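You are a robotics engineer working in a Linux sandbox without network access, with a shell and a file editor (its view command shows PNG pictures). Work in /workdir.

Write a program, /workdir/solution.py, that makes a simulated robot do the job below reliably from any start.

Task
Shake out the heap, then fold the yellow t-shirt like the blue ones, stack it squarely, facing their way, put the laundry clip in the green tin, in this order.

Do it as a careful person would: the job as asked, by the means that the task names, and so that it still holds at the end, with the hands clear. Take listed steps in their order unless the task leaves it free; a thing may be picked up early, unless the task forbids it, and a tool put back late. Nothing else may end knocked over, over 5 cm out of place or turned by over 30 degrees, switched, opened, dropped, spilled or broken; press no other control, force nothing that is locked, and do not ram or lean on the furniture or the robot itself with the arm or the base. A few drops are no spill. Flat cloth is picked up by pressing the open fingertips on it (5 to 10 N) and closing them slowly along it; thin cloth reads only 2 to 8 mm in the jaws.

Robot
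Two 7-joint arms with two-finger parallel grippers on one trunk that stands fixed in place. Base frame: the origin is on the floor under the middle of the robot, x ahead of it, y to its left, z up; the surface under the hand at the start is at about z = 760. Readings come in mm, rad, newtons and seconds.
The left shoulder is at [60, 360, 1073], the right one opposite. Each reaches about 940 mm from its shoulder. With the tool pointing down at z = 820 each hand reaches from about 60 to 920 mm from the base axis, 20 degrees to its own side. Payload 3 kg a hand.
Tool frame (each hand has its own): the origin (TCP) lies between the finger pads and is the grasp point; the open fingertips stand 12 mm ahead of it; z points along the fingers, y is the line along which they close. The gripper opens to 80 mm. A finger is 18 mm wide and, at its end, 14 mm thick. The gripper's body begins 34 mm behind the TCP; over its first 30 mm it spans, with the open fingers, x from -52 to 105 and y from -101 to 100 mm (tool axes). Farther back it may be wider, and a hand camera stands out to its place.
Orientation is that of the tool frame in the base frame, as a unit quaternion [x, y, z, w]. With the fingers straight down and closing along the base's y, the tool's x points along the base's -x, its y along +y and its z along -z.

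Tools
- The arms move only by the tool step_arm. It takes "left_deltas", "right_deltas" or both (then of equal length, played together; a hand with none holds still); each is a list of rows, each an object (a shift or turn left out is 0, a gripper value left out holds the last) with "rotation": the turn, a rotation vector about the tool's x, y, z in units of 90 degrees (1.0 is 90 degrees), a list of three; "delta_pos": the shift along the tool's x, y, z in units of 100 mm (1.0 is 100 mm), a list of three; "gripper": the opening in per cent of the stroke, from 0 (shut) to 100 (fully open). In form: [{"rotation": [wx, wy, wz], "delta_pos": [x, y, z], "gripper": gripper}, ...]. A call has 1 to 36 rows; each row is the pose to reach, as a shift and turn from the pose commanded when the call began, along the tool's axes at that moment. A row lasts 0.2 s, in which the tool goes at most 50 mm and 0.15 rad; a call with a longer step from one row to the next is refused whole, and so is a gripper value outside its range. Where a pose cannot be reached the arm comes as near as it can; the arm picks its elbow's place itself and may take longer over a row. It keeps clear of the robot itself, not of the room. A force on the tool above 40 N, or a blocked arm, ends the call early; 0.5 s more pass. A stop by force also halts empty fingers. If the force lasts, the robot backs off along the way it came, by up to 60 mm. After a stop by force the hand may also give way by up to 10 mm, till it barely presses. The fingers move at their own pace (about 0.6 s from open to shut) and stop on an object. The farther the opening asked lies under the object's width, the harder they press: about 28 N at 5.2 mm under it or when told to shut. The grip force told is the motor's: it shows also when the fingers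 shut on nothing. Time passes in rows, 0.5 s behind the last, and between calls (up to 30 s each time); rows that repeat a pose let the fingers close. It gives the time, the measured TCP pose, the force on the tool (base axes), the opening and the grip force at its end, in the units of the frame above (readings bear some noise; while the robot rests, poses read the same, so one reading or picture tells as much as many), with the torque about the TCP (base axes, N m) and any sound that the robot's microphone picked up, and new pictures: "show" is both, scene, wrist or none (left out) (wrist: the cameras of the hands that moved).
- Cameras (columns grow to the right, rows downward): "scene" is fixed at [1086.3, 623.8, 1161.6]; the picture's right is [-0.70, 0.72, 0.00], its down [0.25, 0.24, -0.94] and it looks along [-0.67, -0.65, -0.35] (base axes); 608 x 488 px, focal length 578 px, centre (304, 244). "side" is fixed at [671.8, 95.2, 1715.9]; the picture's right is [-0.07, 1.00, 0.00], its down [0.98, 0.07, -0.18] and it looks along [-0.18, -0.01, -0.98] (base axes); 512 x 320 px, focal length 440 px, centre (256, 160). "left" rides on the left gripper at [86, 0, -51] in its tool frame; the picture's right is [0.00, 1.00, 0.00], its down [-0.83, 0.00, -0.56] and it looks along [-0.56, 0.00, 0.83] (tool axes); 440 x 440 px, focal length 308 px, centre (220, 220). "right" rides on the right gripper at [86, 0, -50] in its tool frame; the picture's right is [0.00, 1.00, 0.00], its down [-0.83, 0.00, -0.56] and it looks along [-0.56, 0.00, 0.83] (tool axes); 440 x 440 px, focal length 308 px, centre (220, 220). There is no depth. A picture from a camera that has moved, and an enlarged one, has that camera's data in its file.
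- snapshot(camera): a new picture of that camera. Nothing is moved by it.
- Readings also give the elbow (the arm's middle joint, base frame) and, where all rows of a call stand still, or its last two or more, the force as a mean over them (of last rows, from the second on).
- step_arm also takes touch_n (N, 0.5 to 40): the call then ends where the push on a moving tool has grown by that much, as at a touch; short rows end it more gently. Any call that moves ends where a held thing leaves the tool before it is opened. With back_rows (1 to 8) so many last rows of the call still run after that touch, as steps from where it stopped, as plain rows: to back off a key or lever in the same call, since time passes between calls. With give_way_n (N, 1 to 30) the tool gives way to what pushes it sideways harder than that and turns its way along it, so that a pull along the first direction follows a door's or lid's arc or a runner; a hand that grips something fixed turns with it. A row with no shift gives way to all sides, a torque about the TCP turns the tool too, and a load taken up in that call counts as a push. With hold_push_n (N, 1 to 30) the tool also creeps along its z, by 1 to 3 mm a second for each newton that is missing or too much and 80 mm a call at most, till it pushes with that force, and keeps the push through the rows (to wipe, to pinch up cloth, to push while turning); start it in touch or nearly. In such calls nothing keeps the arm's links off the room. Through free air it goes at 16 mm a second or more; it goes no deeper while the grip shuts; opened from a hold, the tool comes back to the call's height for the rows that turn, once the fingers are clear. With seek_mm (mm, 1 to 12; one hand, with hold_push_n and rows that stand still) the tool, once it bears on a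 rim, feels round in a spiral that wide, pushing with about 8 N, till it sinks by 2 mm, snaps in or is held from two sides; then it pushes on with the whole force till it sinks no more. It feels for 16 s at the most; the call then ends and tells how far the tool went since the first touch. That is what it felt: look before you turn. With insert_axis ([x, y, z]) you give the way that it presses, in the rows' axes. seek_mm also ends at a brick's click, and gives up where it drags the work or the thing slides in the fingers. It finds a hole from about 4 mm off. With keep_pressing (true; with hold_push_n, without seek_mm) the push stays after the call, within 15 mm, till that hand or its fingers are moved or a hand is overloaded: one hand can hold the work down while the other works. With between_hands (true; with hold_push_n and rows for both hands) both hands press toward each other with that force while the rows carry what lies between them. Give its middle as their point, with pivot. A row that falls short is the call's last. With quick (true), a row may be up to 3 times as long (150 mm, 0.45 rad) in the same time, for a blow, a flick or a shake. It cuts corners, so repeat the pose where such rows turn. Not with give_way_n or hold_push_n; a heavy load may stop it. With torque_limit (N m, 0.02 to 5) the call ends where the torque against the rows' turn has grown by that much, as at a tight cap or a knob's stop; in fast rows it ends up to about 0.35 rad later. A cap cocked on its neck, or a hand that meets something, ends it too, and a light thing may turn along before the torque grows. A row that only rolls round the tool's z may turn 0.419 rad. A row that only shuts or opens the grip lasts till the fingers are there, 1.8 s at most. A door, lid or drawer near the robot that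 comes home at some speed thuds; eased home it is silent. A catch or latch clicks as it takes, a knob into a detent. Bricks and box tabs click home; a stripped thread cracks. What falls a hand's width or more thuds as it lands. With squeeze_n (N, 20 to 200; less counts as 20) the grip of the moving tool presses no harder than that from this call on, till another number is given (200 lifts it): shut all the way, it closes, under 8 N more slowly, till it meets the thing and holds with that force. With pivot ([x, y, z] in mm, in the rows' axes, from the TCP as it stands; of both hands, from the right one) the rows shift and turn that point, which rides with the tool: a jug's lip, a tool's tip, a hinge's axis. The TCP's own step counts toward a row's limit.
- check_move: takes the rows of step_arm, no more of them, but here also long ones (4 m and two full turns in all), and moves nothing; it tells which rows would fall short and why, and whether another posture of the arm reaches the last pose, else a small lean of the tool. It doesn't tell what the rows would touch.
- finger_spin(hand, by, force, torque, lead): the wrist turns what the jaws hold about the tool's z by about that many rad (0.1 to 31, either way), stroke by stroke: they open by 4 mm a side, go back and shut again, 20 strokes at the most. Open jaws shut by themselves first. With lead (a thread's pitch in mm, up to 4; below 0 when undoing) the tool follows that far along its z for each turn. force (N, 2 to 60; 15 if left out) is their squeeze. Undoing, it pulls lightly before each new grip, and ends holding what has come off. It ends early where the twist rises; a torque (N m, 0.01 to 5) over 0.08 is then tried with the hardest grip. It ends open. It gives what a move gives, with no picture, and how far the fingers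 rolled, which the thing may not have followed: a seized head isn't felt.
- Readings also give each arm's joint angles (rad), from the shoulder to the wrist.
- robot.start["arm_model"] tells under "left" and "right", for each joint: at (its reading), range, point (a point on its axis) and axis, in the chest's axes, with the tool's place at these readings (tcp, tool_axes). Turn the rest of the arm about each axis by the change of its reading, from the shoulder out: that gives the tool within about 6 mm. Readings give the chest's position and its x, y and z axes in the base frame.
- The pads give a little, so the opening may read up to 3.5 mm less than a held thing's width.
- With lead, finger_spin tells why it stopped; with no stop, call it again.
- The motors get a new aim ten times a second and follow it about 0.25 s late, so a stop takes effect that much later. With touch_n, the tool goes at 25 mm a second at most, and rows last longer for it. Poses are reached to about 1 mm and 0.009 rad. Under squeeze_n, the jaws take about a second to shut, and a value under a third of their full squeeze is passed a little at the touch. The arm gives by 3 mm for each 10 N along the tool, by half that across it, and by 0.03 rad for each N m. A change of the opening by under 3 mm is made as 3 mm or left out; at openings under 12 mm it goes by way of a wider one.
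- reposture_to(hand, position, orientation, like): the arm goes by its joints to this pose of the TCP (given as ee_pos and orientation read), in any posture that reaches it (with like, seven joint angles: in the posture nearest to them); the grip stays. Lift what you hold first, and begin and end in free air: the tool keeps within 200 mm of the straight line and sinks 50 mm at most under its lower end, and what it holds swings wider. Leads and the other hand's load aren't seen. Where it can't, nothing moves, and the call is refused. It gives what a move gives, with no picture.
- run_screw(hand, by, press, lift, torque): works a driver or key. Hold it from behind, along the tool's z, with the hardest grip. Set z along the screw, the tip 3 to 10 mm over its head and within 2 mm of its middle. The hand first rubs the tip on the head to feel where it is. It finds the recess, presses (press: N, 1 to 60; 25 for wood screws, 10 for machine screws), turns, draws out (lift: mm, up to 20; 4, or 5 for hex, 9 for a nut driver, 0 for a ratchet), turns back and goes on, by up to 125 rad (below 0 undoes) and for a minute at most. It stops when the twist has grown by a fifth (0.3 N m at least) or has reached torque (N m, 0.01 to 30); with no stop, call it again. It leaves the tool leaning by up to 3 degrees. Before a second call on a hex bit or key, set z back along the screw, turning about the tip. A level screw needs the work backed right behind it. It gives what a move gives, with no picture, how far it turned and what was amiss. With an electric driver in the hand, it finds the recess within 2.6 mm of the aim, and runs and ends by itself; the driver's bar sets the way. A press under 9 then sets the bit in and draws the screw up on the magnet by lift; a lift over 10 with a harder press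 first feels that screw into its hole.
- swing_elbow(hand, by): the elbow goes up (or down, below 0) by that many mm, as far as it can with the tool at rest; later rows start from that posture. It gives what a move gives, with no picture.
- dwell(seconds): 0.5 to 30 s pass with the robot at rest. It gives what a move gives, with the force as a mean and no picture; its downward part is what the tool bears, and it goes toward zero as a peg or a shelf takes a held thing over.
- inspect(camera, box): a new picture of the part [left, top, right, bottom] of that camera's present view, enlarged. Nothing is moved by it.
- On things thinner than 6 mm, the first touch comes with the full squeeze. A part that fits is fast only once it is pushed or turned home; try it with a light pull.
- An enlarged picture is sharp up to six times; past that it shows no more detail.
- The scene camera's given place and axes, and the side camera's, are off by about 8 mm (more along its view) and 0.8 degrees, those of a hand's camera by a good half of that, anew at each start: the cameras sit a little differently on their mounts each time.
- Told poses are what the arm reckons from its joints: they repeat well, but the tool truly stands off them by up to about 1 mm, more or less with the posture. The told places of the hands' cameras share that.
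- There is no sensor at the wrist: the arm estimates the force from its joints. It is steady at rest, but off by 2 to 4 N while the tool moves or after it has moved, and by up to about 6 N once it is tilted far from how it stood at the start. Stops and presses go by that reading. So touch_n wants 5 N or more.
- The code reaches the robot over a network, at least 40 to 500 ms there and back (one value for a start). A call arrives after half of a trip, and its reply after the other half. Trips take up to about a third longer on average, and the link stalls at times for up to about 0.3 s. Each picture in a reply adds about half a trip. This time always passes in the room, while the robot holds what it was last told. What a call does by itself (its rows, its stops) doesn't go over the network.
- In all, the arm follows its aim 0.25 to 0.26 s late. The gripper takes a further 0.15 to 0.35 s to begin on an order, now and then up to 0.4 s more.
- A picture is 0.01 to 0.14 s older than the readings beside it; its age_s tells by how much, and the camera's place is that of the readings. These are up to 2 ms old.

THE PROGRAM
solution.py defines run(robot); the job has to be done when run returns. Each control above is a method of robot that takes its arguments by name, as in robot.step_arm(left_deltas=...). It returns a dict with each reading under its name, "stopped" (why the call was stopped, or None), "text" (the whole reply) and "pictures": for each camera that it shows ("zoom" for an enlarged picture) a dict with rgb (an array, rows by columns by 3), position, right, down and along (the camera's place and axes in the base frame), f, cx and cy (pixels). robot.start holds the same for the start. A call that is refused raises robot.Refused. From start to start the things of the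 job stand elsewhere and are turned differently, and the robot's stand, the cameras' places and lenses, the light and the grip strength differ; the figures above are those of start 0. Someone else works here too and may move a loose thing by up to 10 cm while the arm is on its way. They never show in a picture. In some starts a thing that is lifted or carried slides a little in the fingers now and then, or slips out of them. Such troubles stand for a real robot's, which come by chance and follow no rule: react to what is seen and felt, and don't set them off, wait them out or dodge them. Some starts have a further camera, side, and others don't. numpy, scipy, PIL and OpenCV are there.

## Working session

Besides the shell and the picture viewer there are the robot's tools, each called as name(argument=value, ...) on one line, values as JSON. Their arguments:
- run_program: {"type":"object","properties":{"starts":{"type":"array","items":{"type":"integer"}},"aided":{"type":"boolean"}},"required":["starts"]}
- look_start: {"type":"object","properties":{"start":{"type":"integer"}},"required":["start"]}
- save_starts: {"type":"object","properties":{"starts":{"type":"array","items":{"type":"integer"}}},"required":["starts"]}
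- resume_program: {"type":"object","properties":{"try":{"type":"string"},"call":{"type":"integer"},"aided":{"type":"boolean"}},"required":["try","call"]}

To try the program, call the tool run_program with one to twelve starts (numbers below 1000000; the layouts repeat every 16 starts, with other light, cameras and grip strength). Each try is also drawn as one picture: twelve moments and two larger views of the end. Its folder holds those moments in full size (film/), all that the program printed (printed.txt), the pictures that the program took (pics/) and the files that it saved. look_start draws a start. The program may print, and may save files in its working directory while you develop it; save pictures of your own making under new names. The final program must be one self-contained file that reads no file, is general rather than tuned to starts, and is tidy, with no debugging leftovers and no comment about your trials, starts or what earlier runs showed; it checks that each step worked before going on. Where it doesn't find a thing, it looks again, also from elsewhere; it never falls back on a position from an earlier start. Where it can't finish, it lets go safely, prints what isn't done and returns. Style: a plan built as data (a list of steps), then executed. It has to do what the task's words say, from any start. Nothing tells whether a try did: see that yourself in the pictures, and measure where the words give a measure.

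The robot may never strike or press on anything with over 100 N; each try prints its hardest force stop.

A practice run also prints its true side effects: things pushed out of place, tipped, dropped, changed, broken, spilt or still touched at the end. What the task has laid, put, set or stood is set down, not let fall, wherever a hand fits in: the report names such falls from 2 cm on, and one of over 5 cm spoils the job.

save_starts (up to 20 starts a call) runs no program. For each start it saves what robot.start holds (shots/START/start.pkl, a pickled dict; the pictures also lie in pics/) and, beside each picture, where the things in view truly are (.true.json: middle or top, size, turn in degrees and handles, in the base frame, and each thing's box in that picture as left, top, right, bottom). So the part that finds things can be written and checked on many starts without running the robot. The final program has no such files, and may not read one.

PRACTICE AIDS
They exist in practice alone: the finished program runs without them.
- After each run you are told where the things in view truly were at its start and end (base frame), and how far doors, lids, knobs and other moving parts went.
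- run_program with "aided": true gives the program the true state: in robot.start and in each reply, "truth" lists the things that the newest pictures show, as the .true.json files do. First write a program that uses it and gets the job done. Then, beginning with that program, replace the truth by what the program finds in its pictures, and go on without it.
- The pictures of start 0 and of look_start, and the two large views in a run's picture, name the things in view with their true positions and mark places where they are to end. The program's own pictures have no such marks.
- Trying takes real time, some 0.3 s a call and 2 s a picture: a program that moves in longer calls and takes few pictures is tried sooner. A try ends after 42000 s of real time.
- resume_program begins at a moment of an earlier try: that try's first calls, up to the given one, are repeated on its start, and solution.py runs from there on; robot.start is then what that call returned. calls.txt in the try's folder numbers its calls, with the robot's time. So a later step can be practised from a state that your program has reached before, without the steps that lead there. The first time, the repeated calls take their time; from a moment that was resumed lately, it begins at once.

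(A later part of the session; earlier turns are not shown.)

View /workdir/pics/a.png

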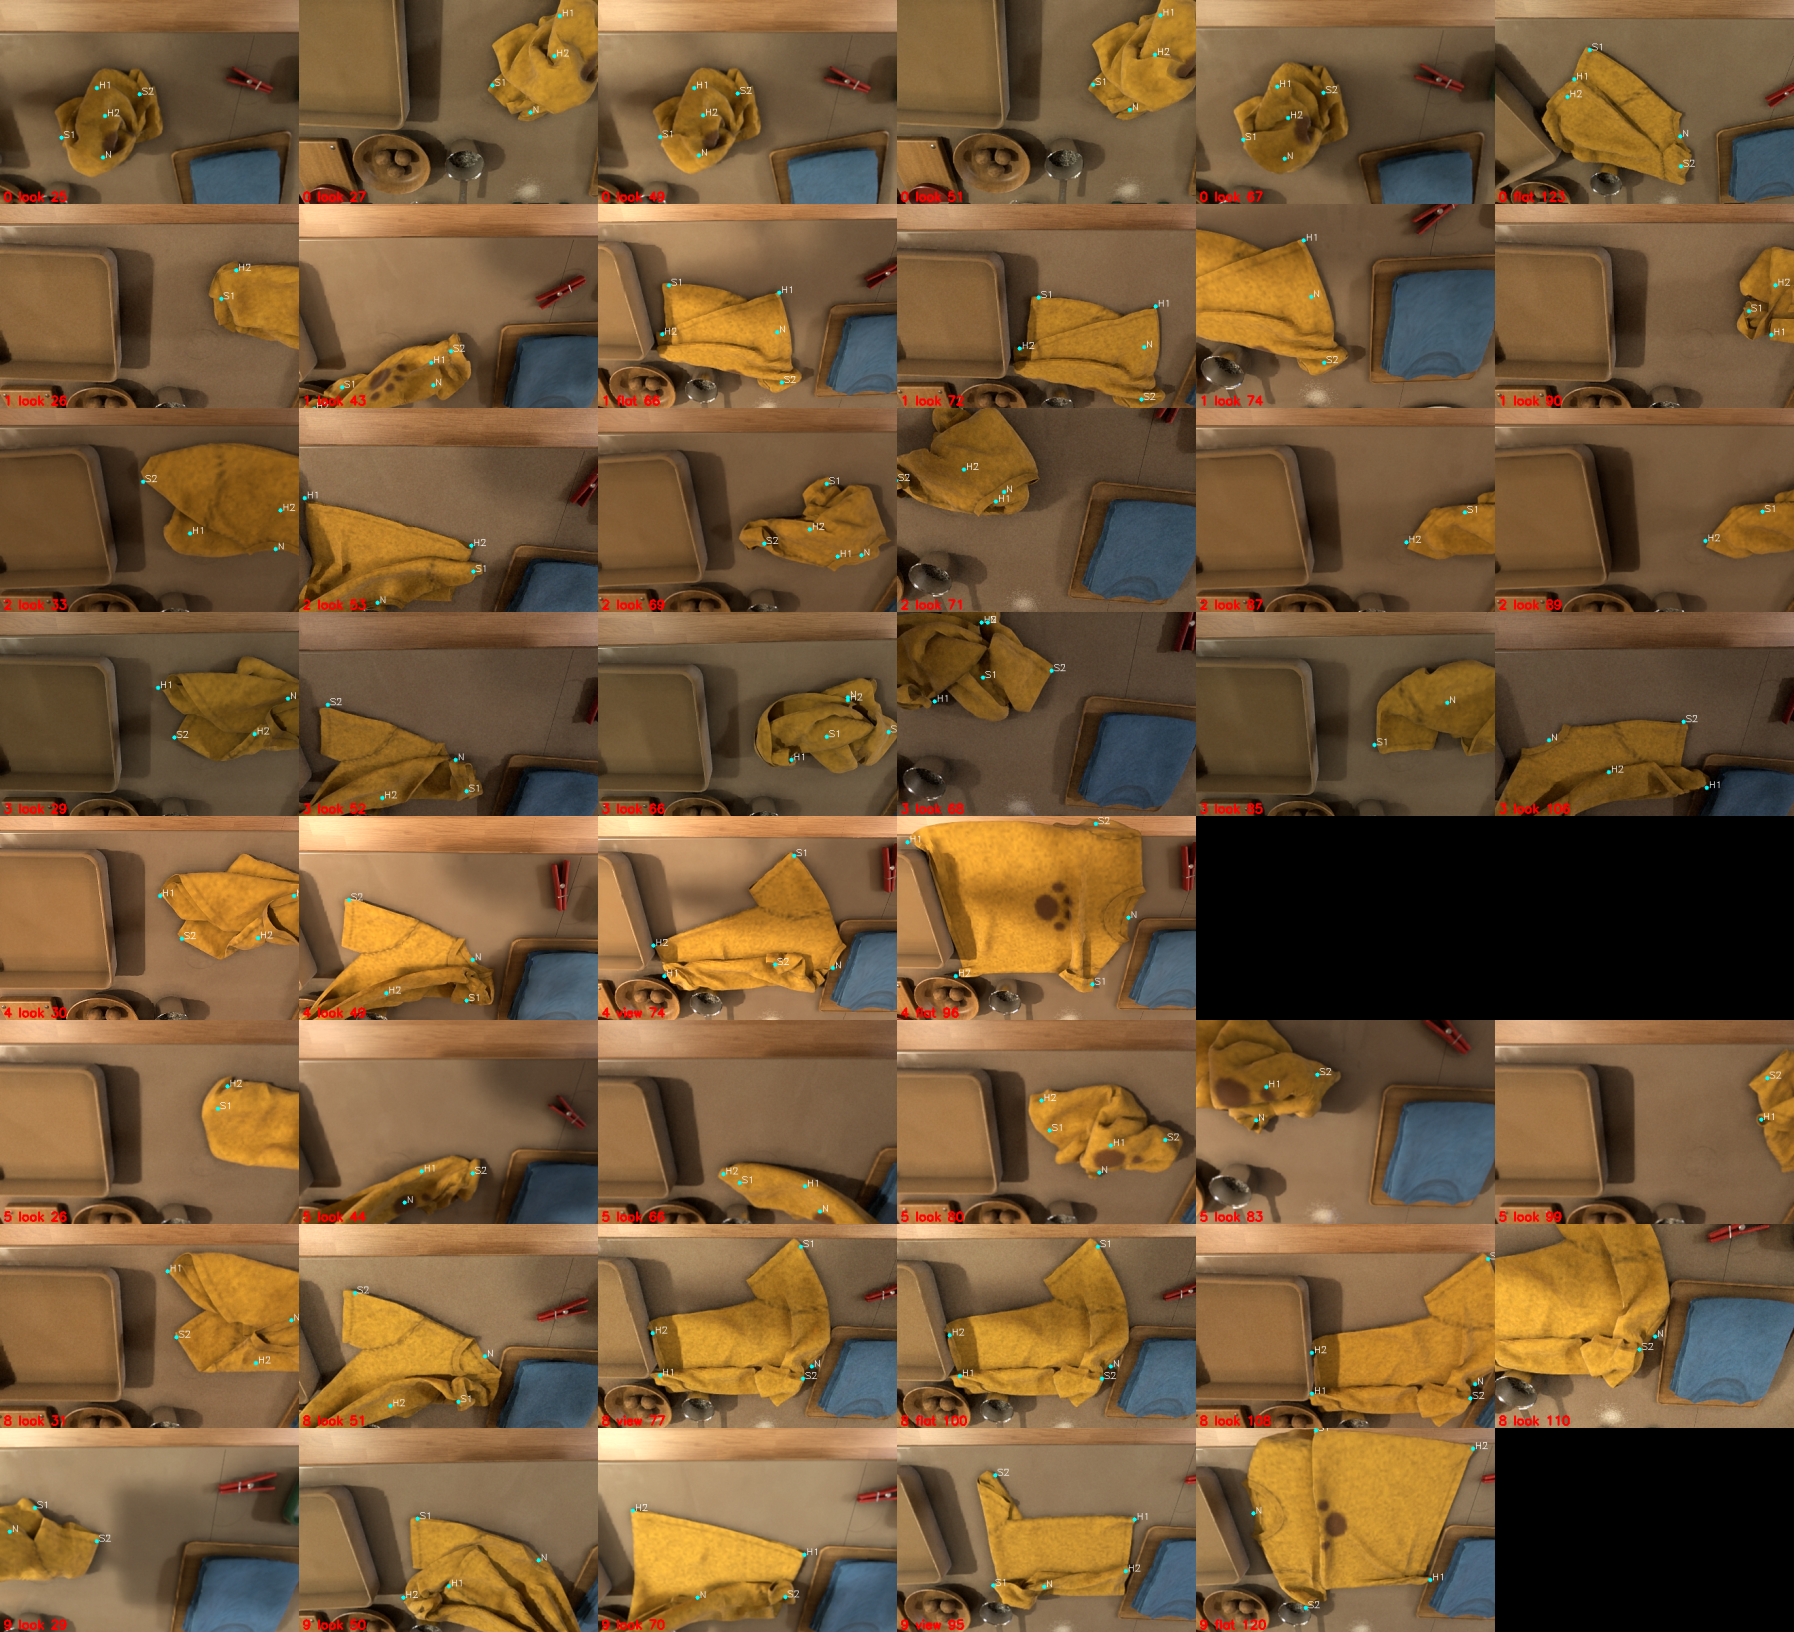

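```bash
cd /workdir; ls; ls dev; cat mk.sh; cat dev/base.py; cat dev/vis.py; cat dev/geo.py; cat dev/dbg.py
```

```text
__pycache__
dev
mk.sh
mont.py
pics
runs
shots
show.py
solution.py
start0
base.py
dbg.py
e1.py
e10.py
e2.py
e3.py
e4.py
e5.py
e6.py
e7.py
e8.py
e9.py
fake.py
geo.py
t1.py
t2.py
t3.py
t4.py
t5.py
t6.py
u.py
vis.py
#!/bin/bash
cd /workdir/dev; cat "$@" > /workdir/solution.py; python3 -m py_compile /workdir/solution.py && echo built
import time
import numpy as np
import cv2
from scipy.spatial.transform import Rotation as Rot

HANDS = ("left", "right")
SIDE = {"left": 1.0, "right": -1.0}
OTHER = {"left": "right", "right": "left"}
SHOULDER = {h: np.array([60.0, 360.0 * SIDE[h], 1073.0]) for h in HANDS}
DOWN = np.diag([-1.0, 1.0, -1.0])
REACH = 706.0
TABLE = 760.0


def unit(v):
    v = np.asarray(v, float)
    return v / max(np.linalg.norm(v), 1e-9)


def tool_axes(yaw, pitch=0.0, roll=0.0):
    """Fingers down, then pitched away from the camera's side, rolled, and turned about the vertical (degrees)."""
    return Rot.from_euler("ZXY", [yaw, roll, -pitch], degrees=True).as_matrix() @ DOWN


def wrist(hand, p, R):
    flange = p - 207.0 * R[:, 2]
    out = flange - SHOULDER[hand]
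    return flange - 88.0 * unit(out - (out @ R[:, 2]) * R[:, 2])


def stretch(hand, p, R):
    return np.linalg.norm(wrist(hand, p, R) - SHOULDER[hand])


def leaned(hand, p, R):
    """R, leaned away from the shoulder as far as it takes to reach p."""
    if stretch(hand, p, R) <= REACH:
        return R
    axis = unit(np.cross(R[:, 2], p - SHOULDER[hand]))
    lo, hi = 0.0, 1.1
    for _ in range(9):
        mid = (lo + hi) / 2
        if stretch(hand, p, Rot.from_rotvec(axis * mid).as_matrix() @ R) > REACH:
            lo = mid
        else:
            hi = mid
    return Rot.from_rotvec(axis * hi).as_matrix() @ R


def turn_between(A, B):
    return float(np.arccos(np.clip((np.trace(A.T @ B) - 1) / 2, -1, 1)))


def to(p=None, yaw=None, pitch=None, grip=None, roll=None):
    return {"p": p, "yaw": yaw, "pitch": pitch, "roll": roll, "grip": grip}


class Arms:
    """Moves the hands through poses given as (x, y, z, yaw, pitch) in the base frame."""

    def __init__(self, robot):
        self.robot = robot
        self.now = robot.start
        self.told = {h: (self.pos(h), self.rot(h)) for h in HANDS}
        self.aim = {}
        for h in HANDS:
            yaw, roll, pitch = Rot.from_matrix(self.rot(h) @ DOWN).as_euler("ZXY", degrees=True)
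            yaw = (yaw + 45 * SIDE[h] + 180) % 360 - 180 - 45 * SIDE[h]
            self.aim[h] = np.r_[self.pos(h), yaw, -pitch, roll]

    def pos(self, h):
        return np.array(self.now[h + "_ee_pos"], float)

    def rot(self, h):
        return Rot.from_quat(self.now[h + "_orientation"]).as_matrix()

    def opening(self, h):
        return self.now[h + "_opening"]

    def force(self, h):
        return np.array(self.now[h + "_ft_force"], float)

    def rows(self, way, step, turn):
        hands = [h for h in HANDS if any(h in w for w in way)]
        cur = {h: self.aim[h].copy() for h in hands}
        last = {h: self.told[h] for h in hands}
        out = []
        for w in way:
            goal, grip = {}, {}
            for h in hands:
                t = w.get(h, to())
                goal[h] = cur[h].copy()
                if t["p"] is not None:
                    goal[h][:3] = t["p"]
                for k, name in ((3, "yaw"), (4, "pitch"), (5, "roll")):
                    if t[name] is not None:
                        goal[h][k] = t[name]
                grip[h] = t["grip"]
            far, wide = w.get("step", step), w.get("turn", turn)
            n = max([w.get("rows", 1)] + [int(np.ceil(max(np.linalg.norm(goal[h][:3] - cur[h][:3]) / far,
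                    np.radians(np.linalg.norm(goal[h][3:] - cur[h][3:])) / wide) - 1e-6)) for h in hands])
            for k in range(1, n + 1):
                aim = {h: cur[h] + (goal[h] - cur[h]) * k / n for h in hands}
                pose = {h: (a[:3], leaned(h, a[:3], tool_axes(*a[3:]))) for h, a in aim.items()}
                m = max(int(np.ceil(max(np.linalg.norm(pose[h][0] - last[h][0]) / (far + 4),
                                        turn_between(last[h][1], pose[h][1]) / (wide + 0.008), 1))) for h in hands)
                for j in range(1, m + 1):
                    row = {}
                    for h in hands:
                        rv = Rot.from_matrix(last[h][1].T @ pose[h][1]).as_rotvec()
                        row[h] = (last[h][0] + (pose[h][0] - last[h][0]) * j / m,
                                  last[h][1] @ Rot.from_rotvec(rv * j / m).as_matrix(), grip[h], aim[h])
                    out.append(row)
                last = pose
            cur = goal
        return out

    def go(self, *way, step=45.0, turn=0.138, **options):
        """Plays the waypoints; tells whether the hands got to the last one."""
        rows = self.rows(way, step, turn)
        show = options.pop("show", "none")
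        for i in range(0, len(rows), 36):
            part = rows[i:i + 36]
            deltas = {}
            for h in part[0]:
                p0, R0 = self.told[h]
                deltas[h + "_deltas"] = []
                for p, R, grip, _ in (row[h] for row in part):
                    d = {"delta_pos": (R0.T @ (p - p0) / 100).tolist(),
                         "rotation": (Rot.from_matrix(R0.T @ R).as_rotvec() / (np.pi / 2)).tolist()}
                    if grip is not None:
                        d["gripper"] = float(np.clip(grip / 0.8, 0, 100))
                    deltas[h + "_deltas"].append(d)
            self.now = self.robot.step_arm(**deltas, **options, show=show if i + 36 >= len(rows) else "none")
            arrived = not self.now["stopped"]
            for h, (p, R, _, aim) in part[-1].items():
                off = np.linalg.norm(self.pos(h) - p) > 12 or turn_between(self.rot(h), R) > 0.08
                if off or self.now["stopped"] or "hold_push_n" in options:
                    near = min(part, key=lambda row: np.linalg.norm(row[h][0] - self.pos(h))
                               + 200 * turn_between(row[h][1], self.rot(h)))
                    self.told[h] = (self.pos(h), self.rot(h))
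                    self.aim[h] = np.r_[self.pos(h), near[h][3][3:]]
                    arrived &= not off or "hold_push_n" in options
                else:
                    self.told[h], self.aim[h] = (p, R), aim.copy()
            if not arrived:
                return False
        return True

    def picture(self, camera):
        return self.robot.snapshot(camera=camera)["pictures"][camera]


def project(pic, P):
    d = np.asarray(P, float) - pic["position"]
    z = d @ pic["along"]
    return np.stack([pic["cx"] + pic["f"] * (d @ pic["right"]) / z,
                     pic["cy"] + pic["f"] * (d @ pic["down"]) / z], -1)


def rays(pic, uv):
    uv = np.asarray(uv, float)
    return (np.asarray(pic["along"]) + (uv[..., :1] - pic["cx"]) / pic["f"] * np.asarray(pic["right"])
            + (uv[..., 1:] - pic["cy"]) / pic["f"] * np.asarray(pic["down"]))


def on_plane(pic, uv, z):
    r = rays(pic, uv)
    return pic["position"] + r * ((z - pic["position"][2]) / np.minimum(r[..., 2:], -1e-3))


def chroma(rgb):
    v = np.log(cv2.GaussianBlur(rgb.astype(np.float32), (0, 0), 0.8) + 2.0)
    return v[..., 0] - v[..., 1], v[..., 1] - v[..., 2], v[..., 1]


def yellow(pic):
    rg, gb, g = chroma(pic["rgb"])
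    m = ((gb - 0.5 * rg > 0.6) & (rg < 0.68) & (rg > 0.1)).astype(np.uint8)
    m = cv2.morphologyEx(m, cv2.MORPH_OPEN, np.ones((3, 3), np.uint8))
    n, lab, st, _ = cv2.connectedComponentsWithStats(m)
    if n < 2:
        return m
    return (lab == 1 + np.argmax(st[1:, 4])).astype(np.uint8)


def mask_points(pic, m, z):
    v, u = np.nonzero(m)
    return on_plane(pic, np.stack([u + 0.5, v + 0.5], -1), z)


HAND_BALLS = np.array([[0, 0, -15, 25], [0, 70, -75, 42], [0, -70, -75, 42], [0, 0, -80, 52], [95, 0, -65, 32],
                       [50, 0, -85, 25], [0, 0, -140, 55], [0, 0, -207, 60], [0, 0, -255, 50]], float)
UNDERSIDE = np.array([[x, y, -36.0] for x in (-34, 0, 34) for y in (-101, -67, -33, 0, 33, 67, 101)]
                     + [[x, y, -36.0] for x in (-52, 70, 105) for y in (-25, 25)])


def balls(hand, p, R):
    """The hand and forearm as balls (x, y, z, radius), with the elbow up."""
    S, W = SHOULDER[hand], wrist(hand, p, R)
    d = np.linalg.norm(W - S)
    u = (W - S) / d
    along = (d * d + 326.6 ** 2 - 392.8 ** 2) / (2 * d)
    elbow = S + along * u + np.sqrt(max(326.6 ** 2 - along ** 2, 0)) * unit([0, 0, 1] - u[2] * u)
    arm = [np.r_[W + (elbow - W) * k, 62] for k in (0, 0.2, 0.4, 0.6, 0.8)]
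    return np.vstack([np.c_[p + HAND_BALLS[:, :3] @ R.T, HAND_BALLS[:, 3]], arm])


def clearance(A, B):
    return float((np.linalg.norm(A[:, None, :3] - B[None, :, :3], axis=2) - A[:, 3:] - B[:, 3]).min())


class Grid:
    """Cells of the table's plane: rows run along x, columns along y."""

    def __init__(self, x0, x1, y0, y1, cell=2.0):
        self.origin, self.cell = np.array([x0, y0], float), cell
        self.xy = np.stack(np.meshgrid(np.arange(x0, x1, cell), np.arange(y0, y1, cell), indexing="ij"), -1)
        self.shape = self.xy.shape[:2]

    def at(self, values, P):
        ij = np.rint((np.asarray(P)[..., :2] - self.origin) / self.cell).astype(int)
        return values[np.clip(ij[..., 0], 0, self.shape[0] - 1), np.clip(ij[..., 1], 0, self.shape[1] - 1)]

    def warp(self, pic, image, z):
        uv = project(pic, np.dstack([self.xy, np.full(self.shape, z)])).astype(np.float32) - 0.5
        return cv2.remap(image, uv[..., 0], uv[..., 1], cv2.INTER_LINEAR)

T0=time.time()
def truth(b, name="yellow t-shirt"):
    for x in b.now.get("truth") or []:
        if x["name"] == name:
            return x
def note(*a):
    with open('log.txt','a') as f: print(*a,file=f)
NC=[0]
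def log(b,tag):
    t=truth(b) or {}
    I=lambda v:[int(round(x)) for x in v]
    note('%-9s t=%.1f real=%.0f'%(tag,b.now['time'],time.time()-T0),'L',I(b.pos('left')),b.opening('left'),I(b.force('left')),'R',I(b.pos('right')),b.opening('right'),I(b.force('right')), b.now['stopped'] or '')
    if t: note('      own',[I(c) for c in t['own_corners']],'neck',I(t['neck']),'open',t['lies_open'],'top',t['top_z'])
    for l in b.now['text'].split('\n'):
        if 'reach' in l or 'short' in l or 'sound' in l or 'left the' in l: note('      !',l[:200])
_go=Arms.go
def go_logged(self,*a,tag='',**k):
    r=_go(self,*a,**k); log(self,tag+('' if r else ' FAIL')); return r
Arms.go=go_logged
def keep(name,pic):
    import pickle
    pickle.dump({k:v for k,v in pic.items()},open(name+'.pkl','wb'))

def joints(b): note('      joints',*[(np.round(b.now[h+'_joint angles'],2).tolist(),[int(v) for v in b.now[h+'_elbow']]) for h in HANDS])
def check(b,tag,*way):
    rows=b.rows(way,100,.35)[:36]; D={}
    for h in rows[0]:
        p0,R0=b.told[h]
        D[h+'_deltas']=[{'delta_pos':(R0.T@(r[h][0]-p0)/100).tolist(),'rotation':(Rot.from_matrix(R0.T@r[h][1]).as_rotvec()/(np.pi/2)).tolist()} for r in rows]
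    try: r=b.robot.check_move(**D)['text']
    except b.robot.Refused as x: r='refused %s'%x
    import re
    short=re.sub(r'hand would fall short: |; another posture of the arm reaches the last pose|the arm would |; no clear posture.*|\(row \d+: ','',r).replace('\n',' | ')
    note('CHECK',tag,len(rows),short[:200]); return r.startswith('every')
```

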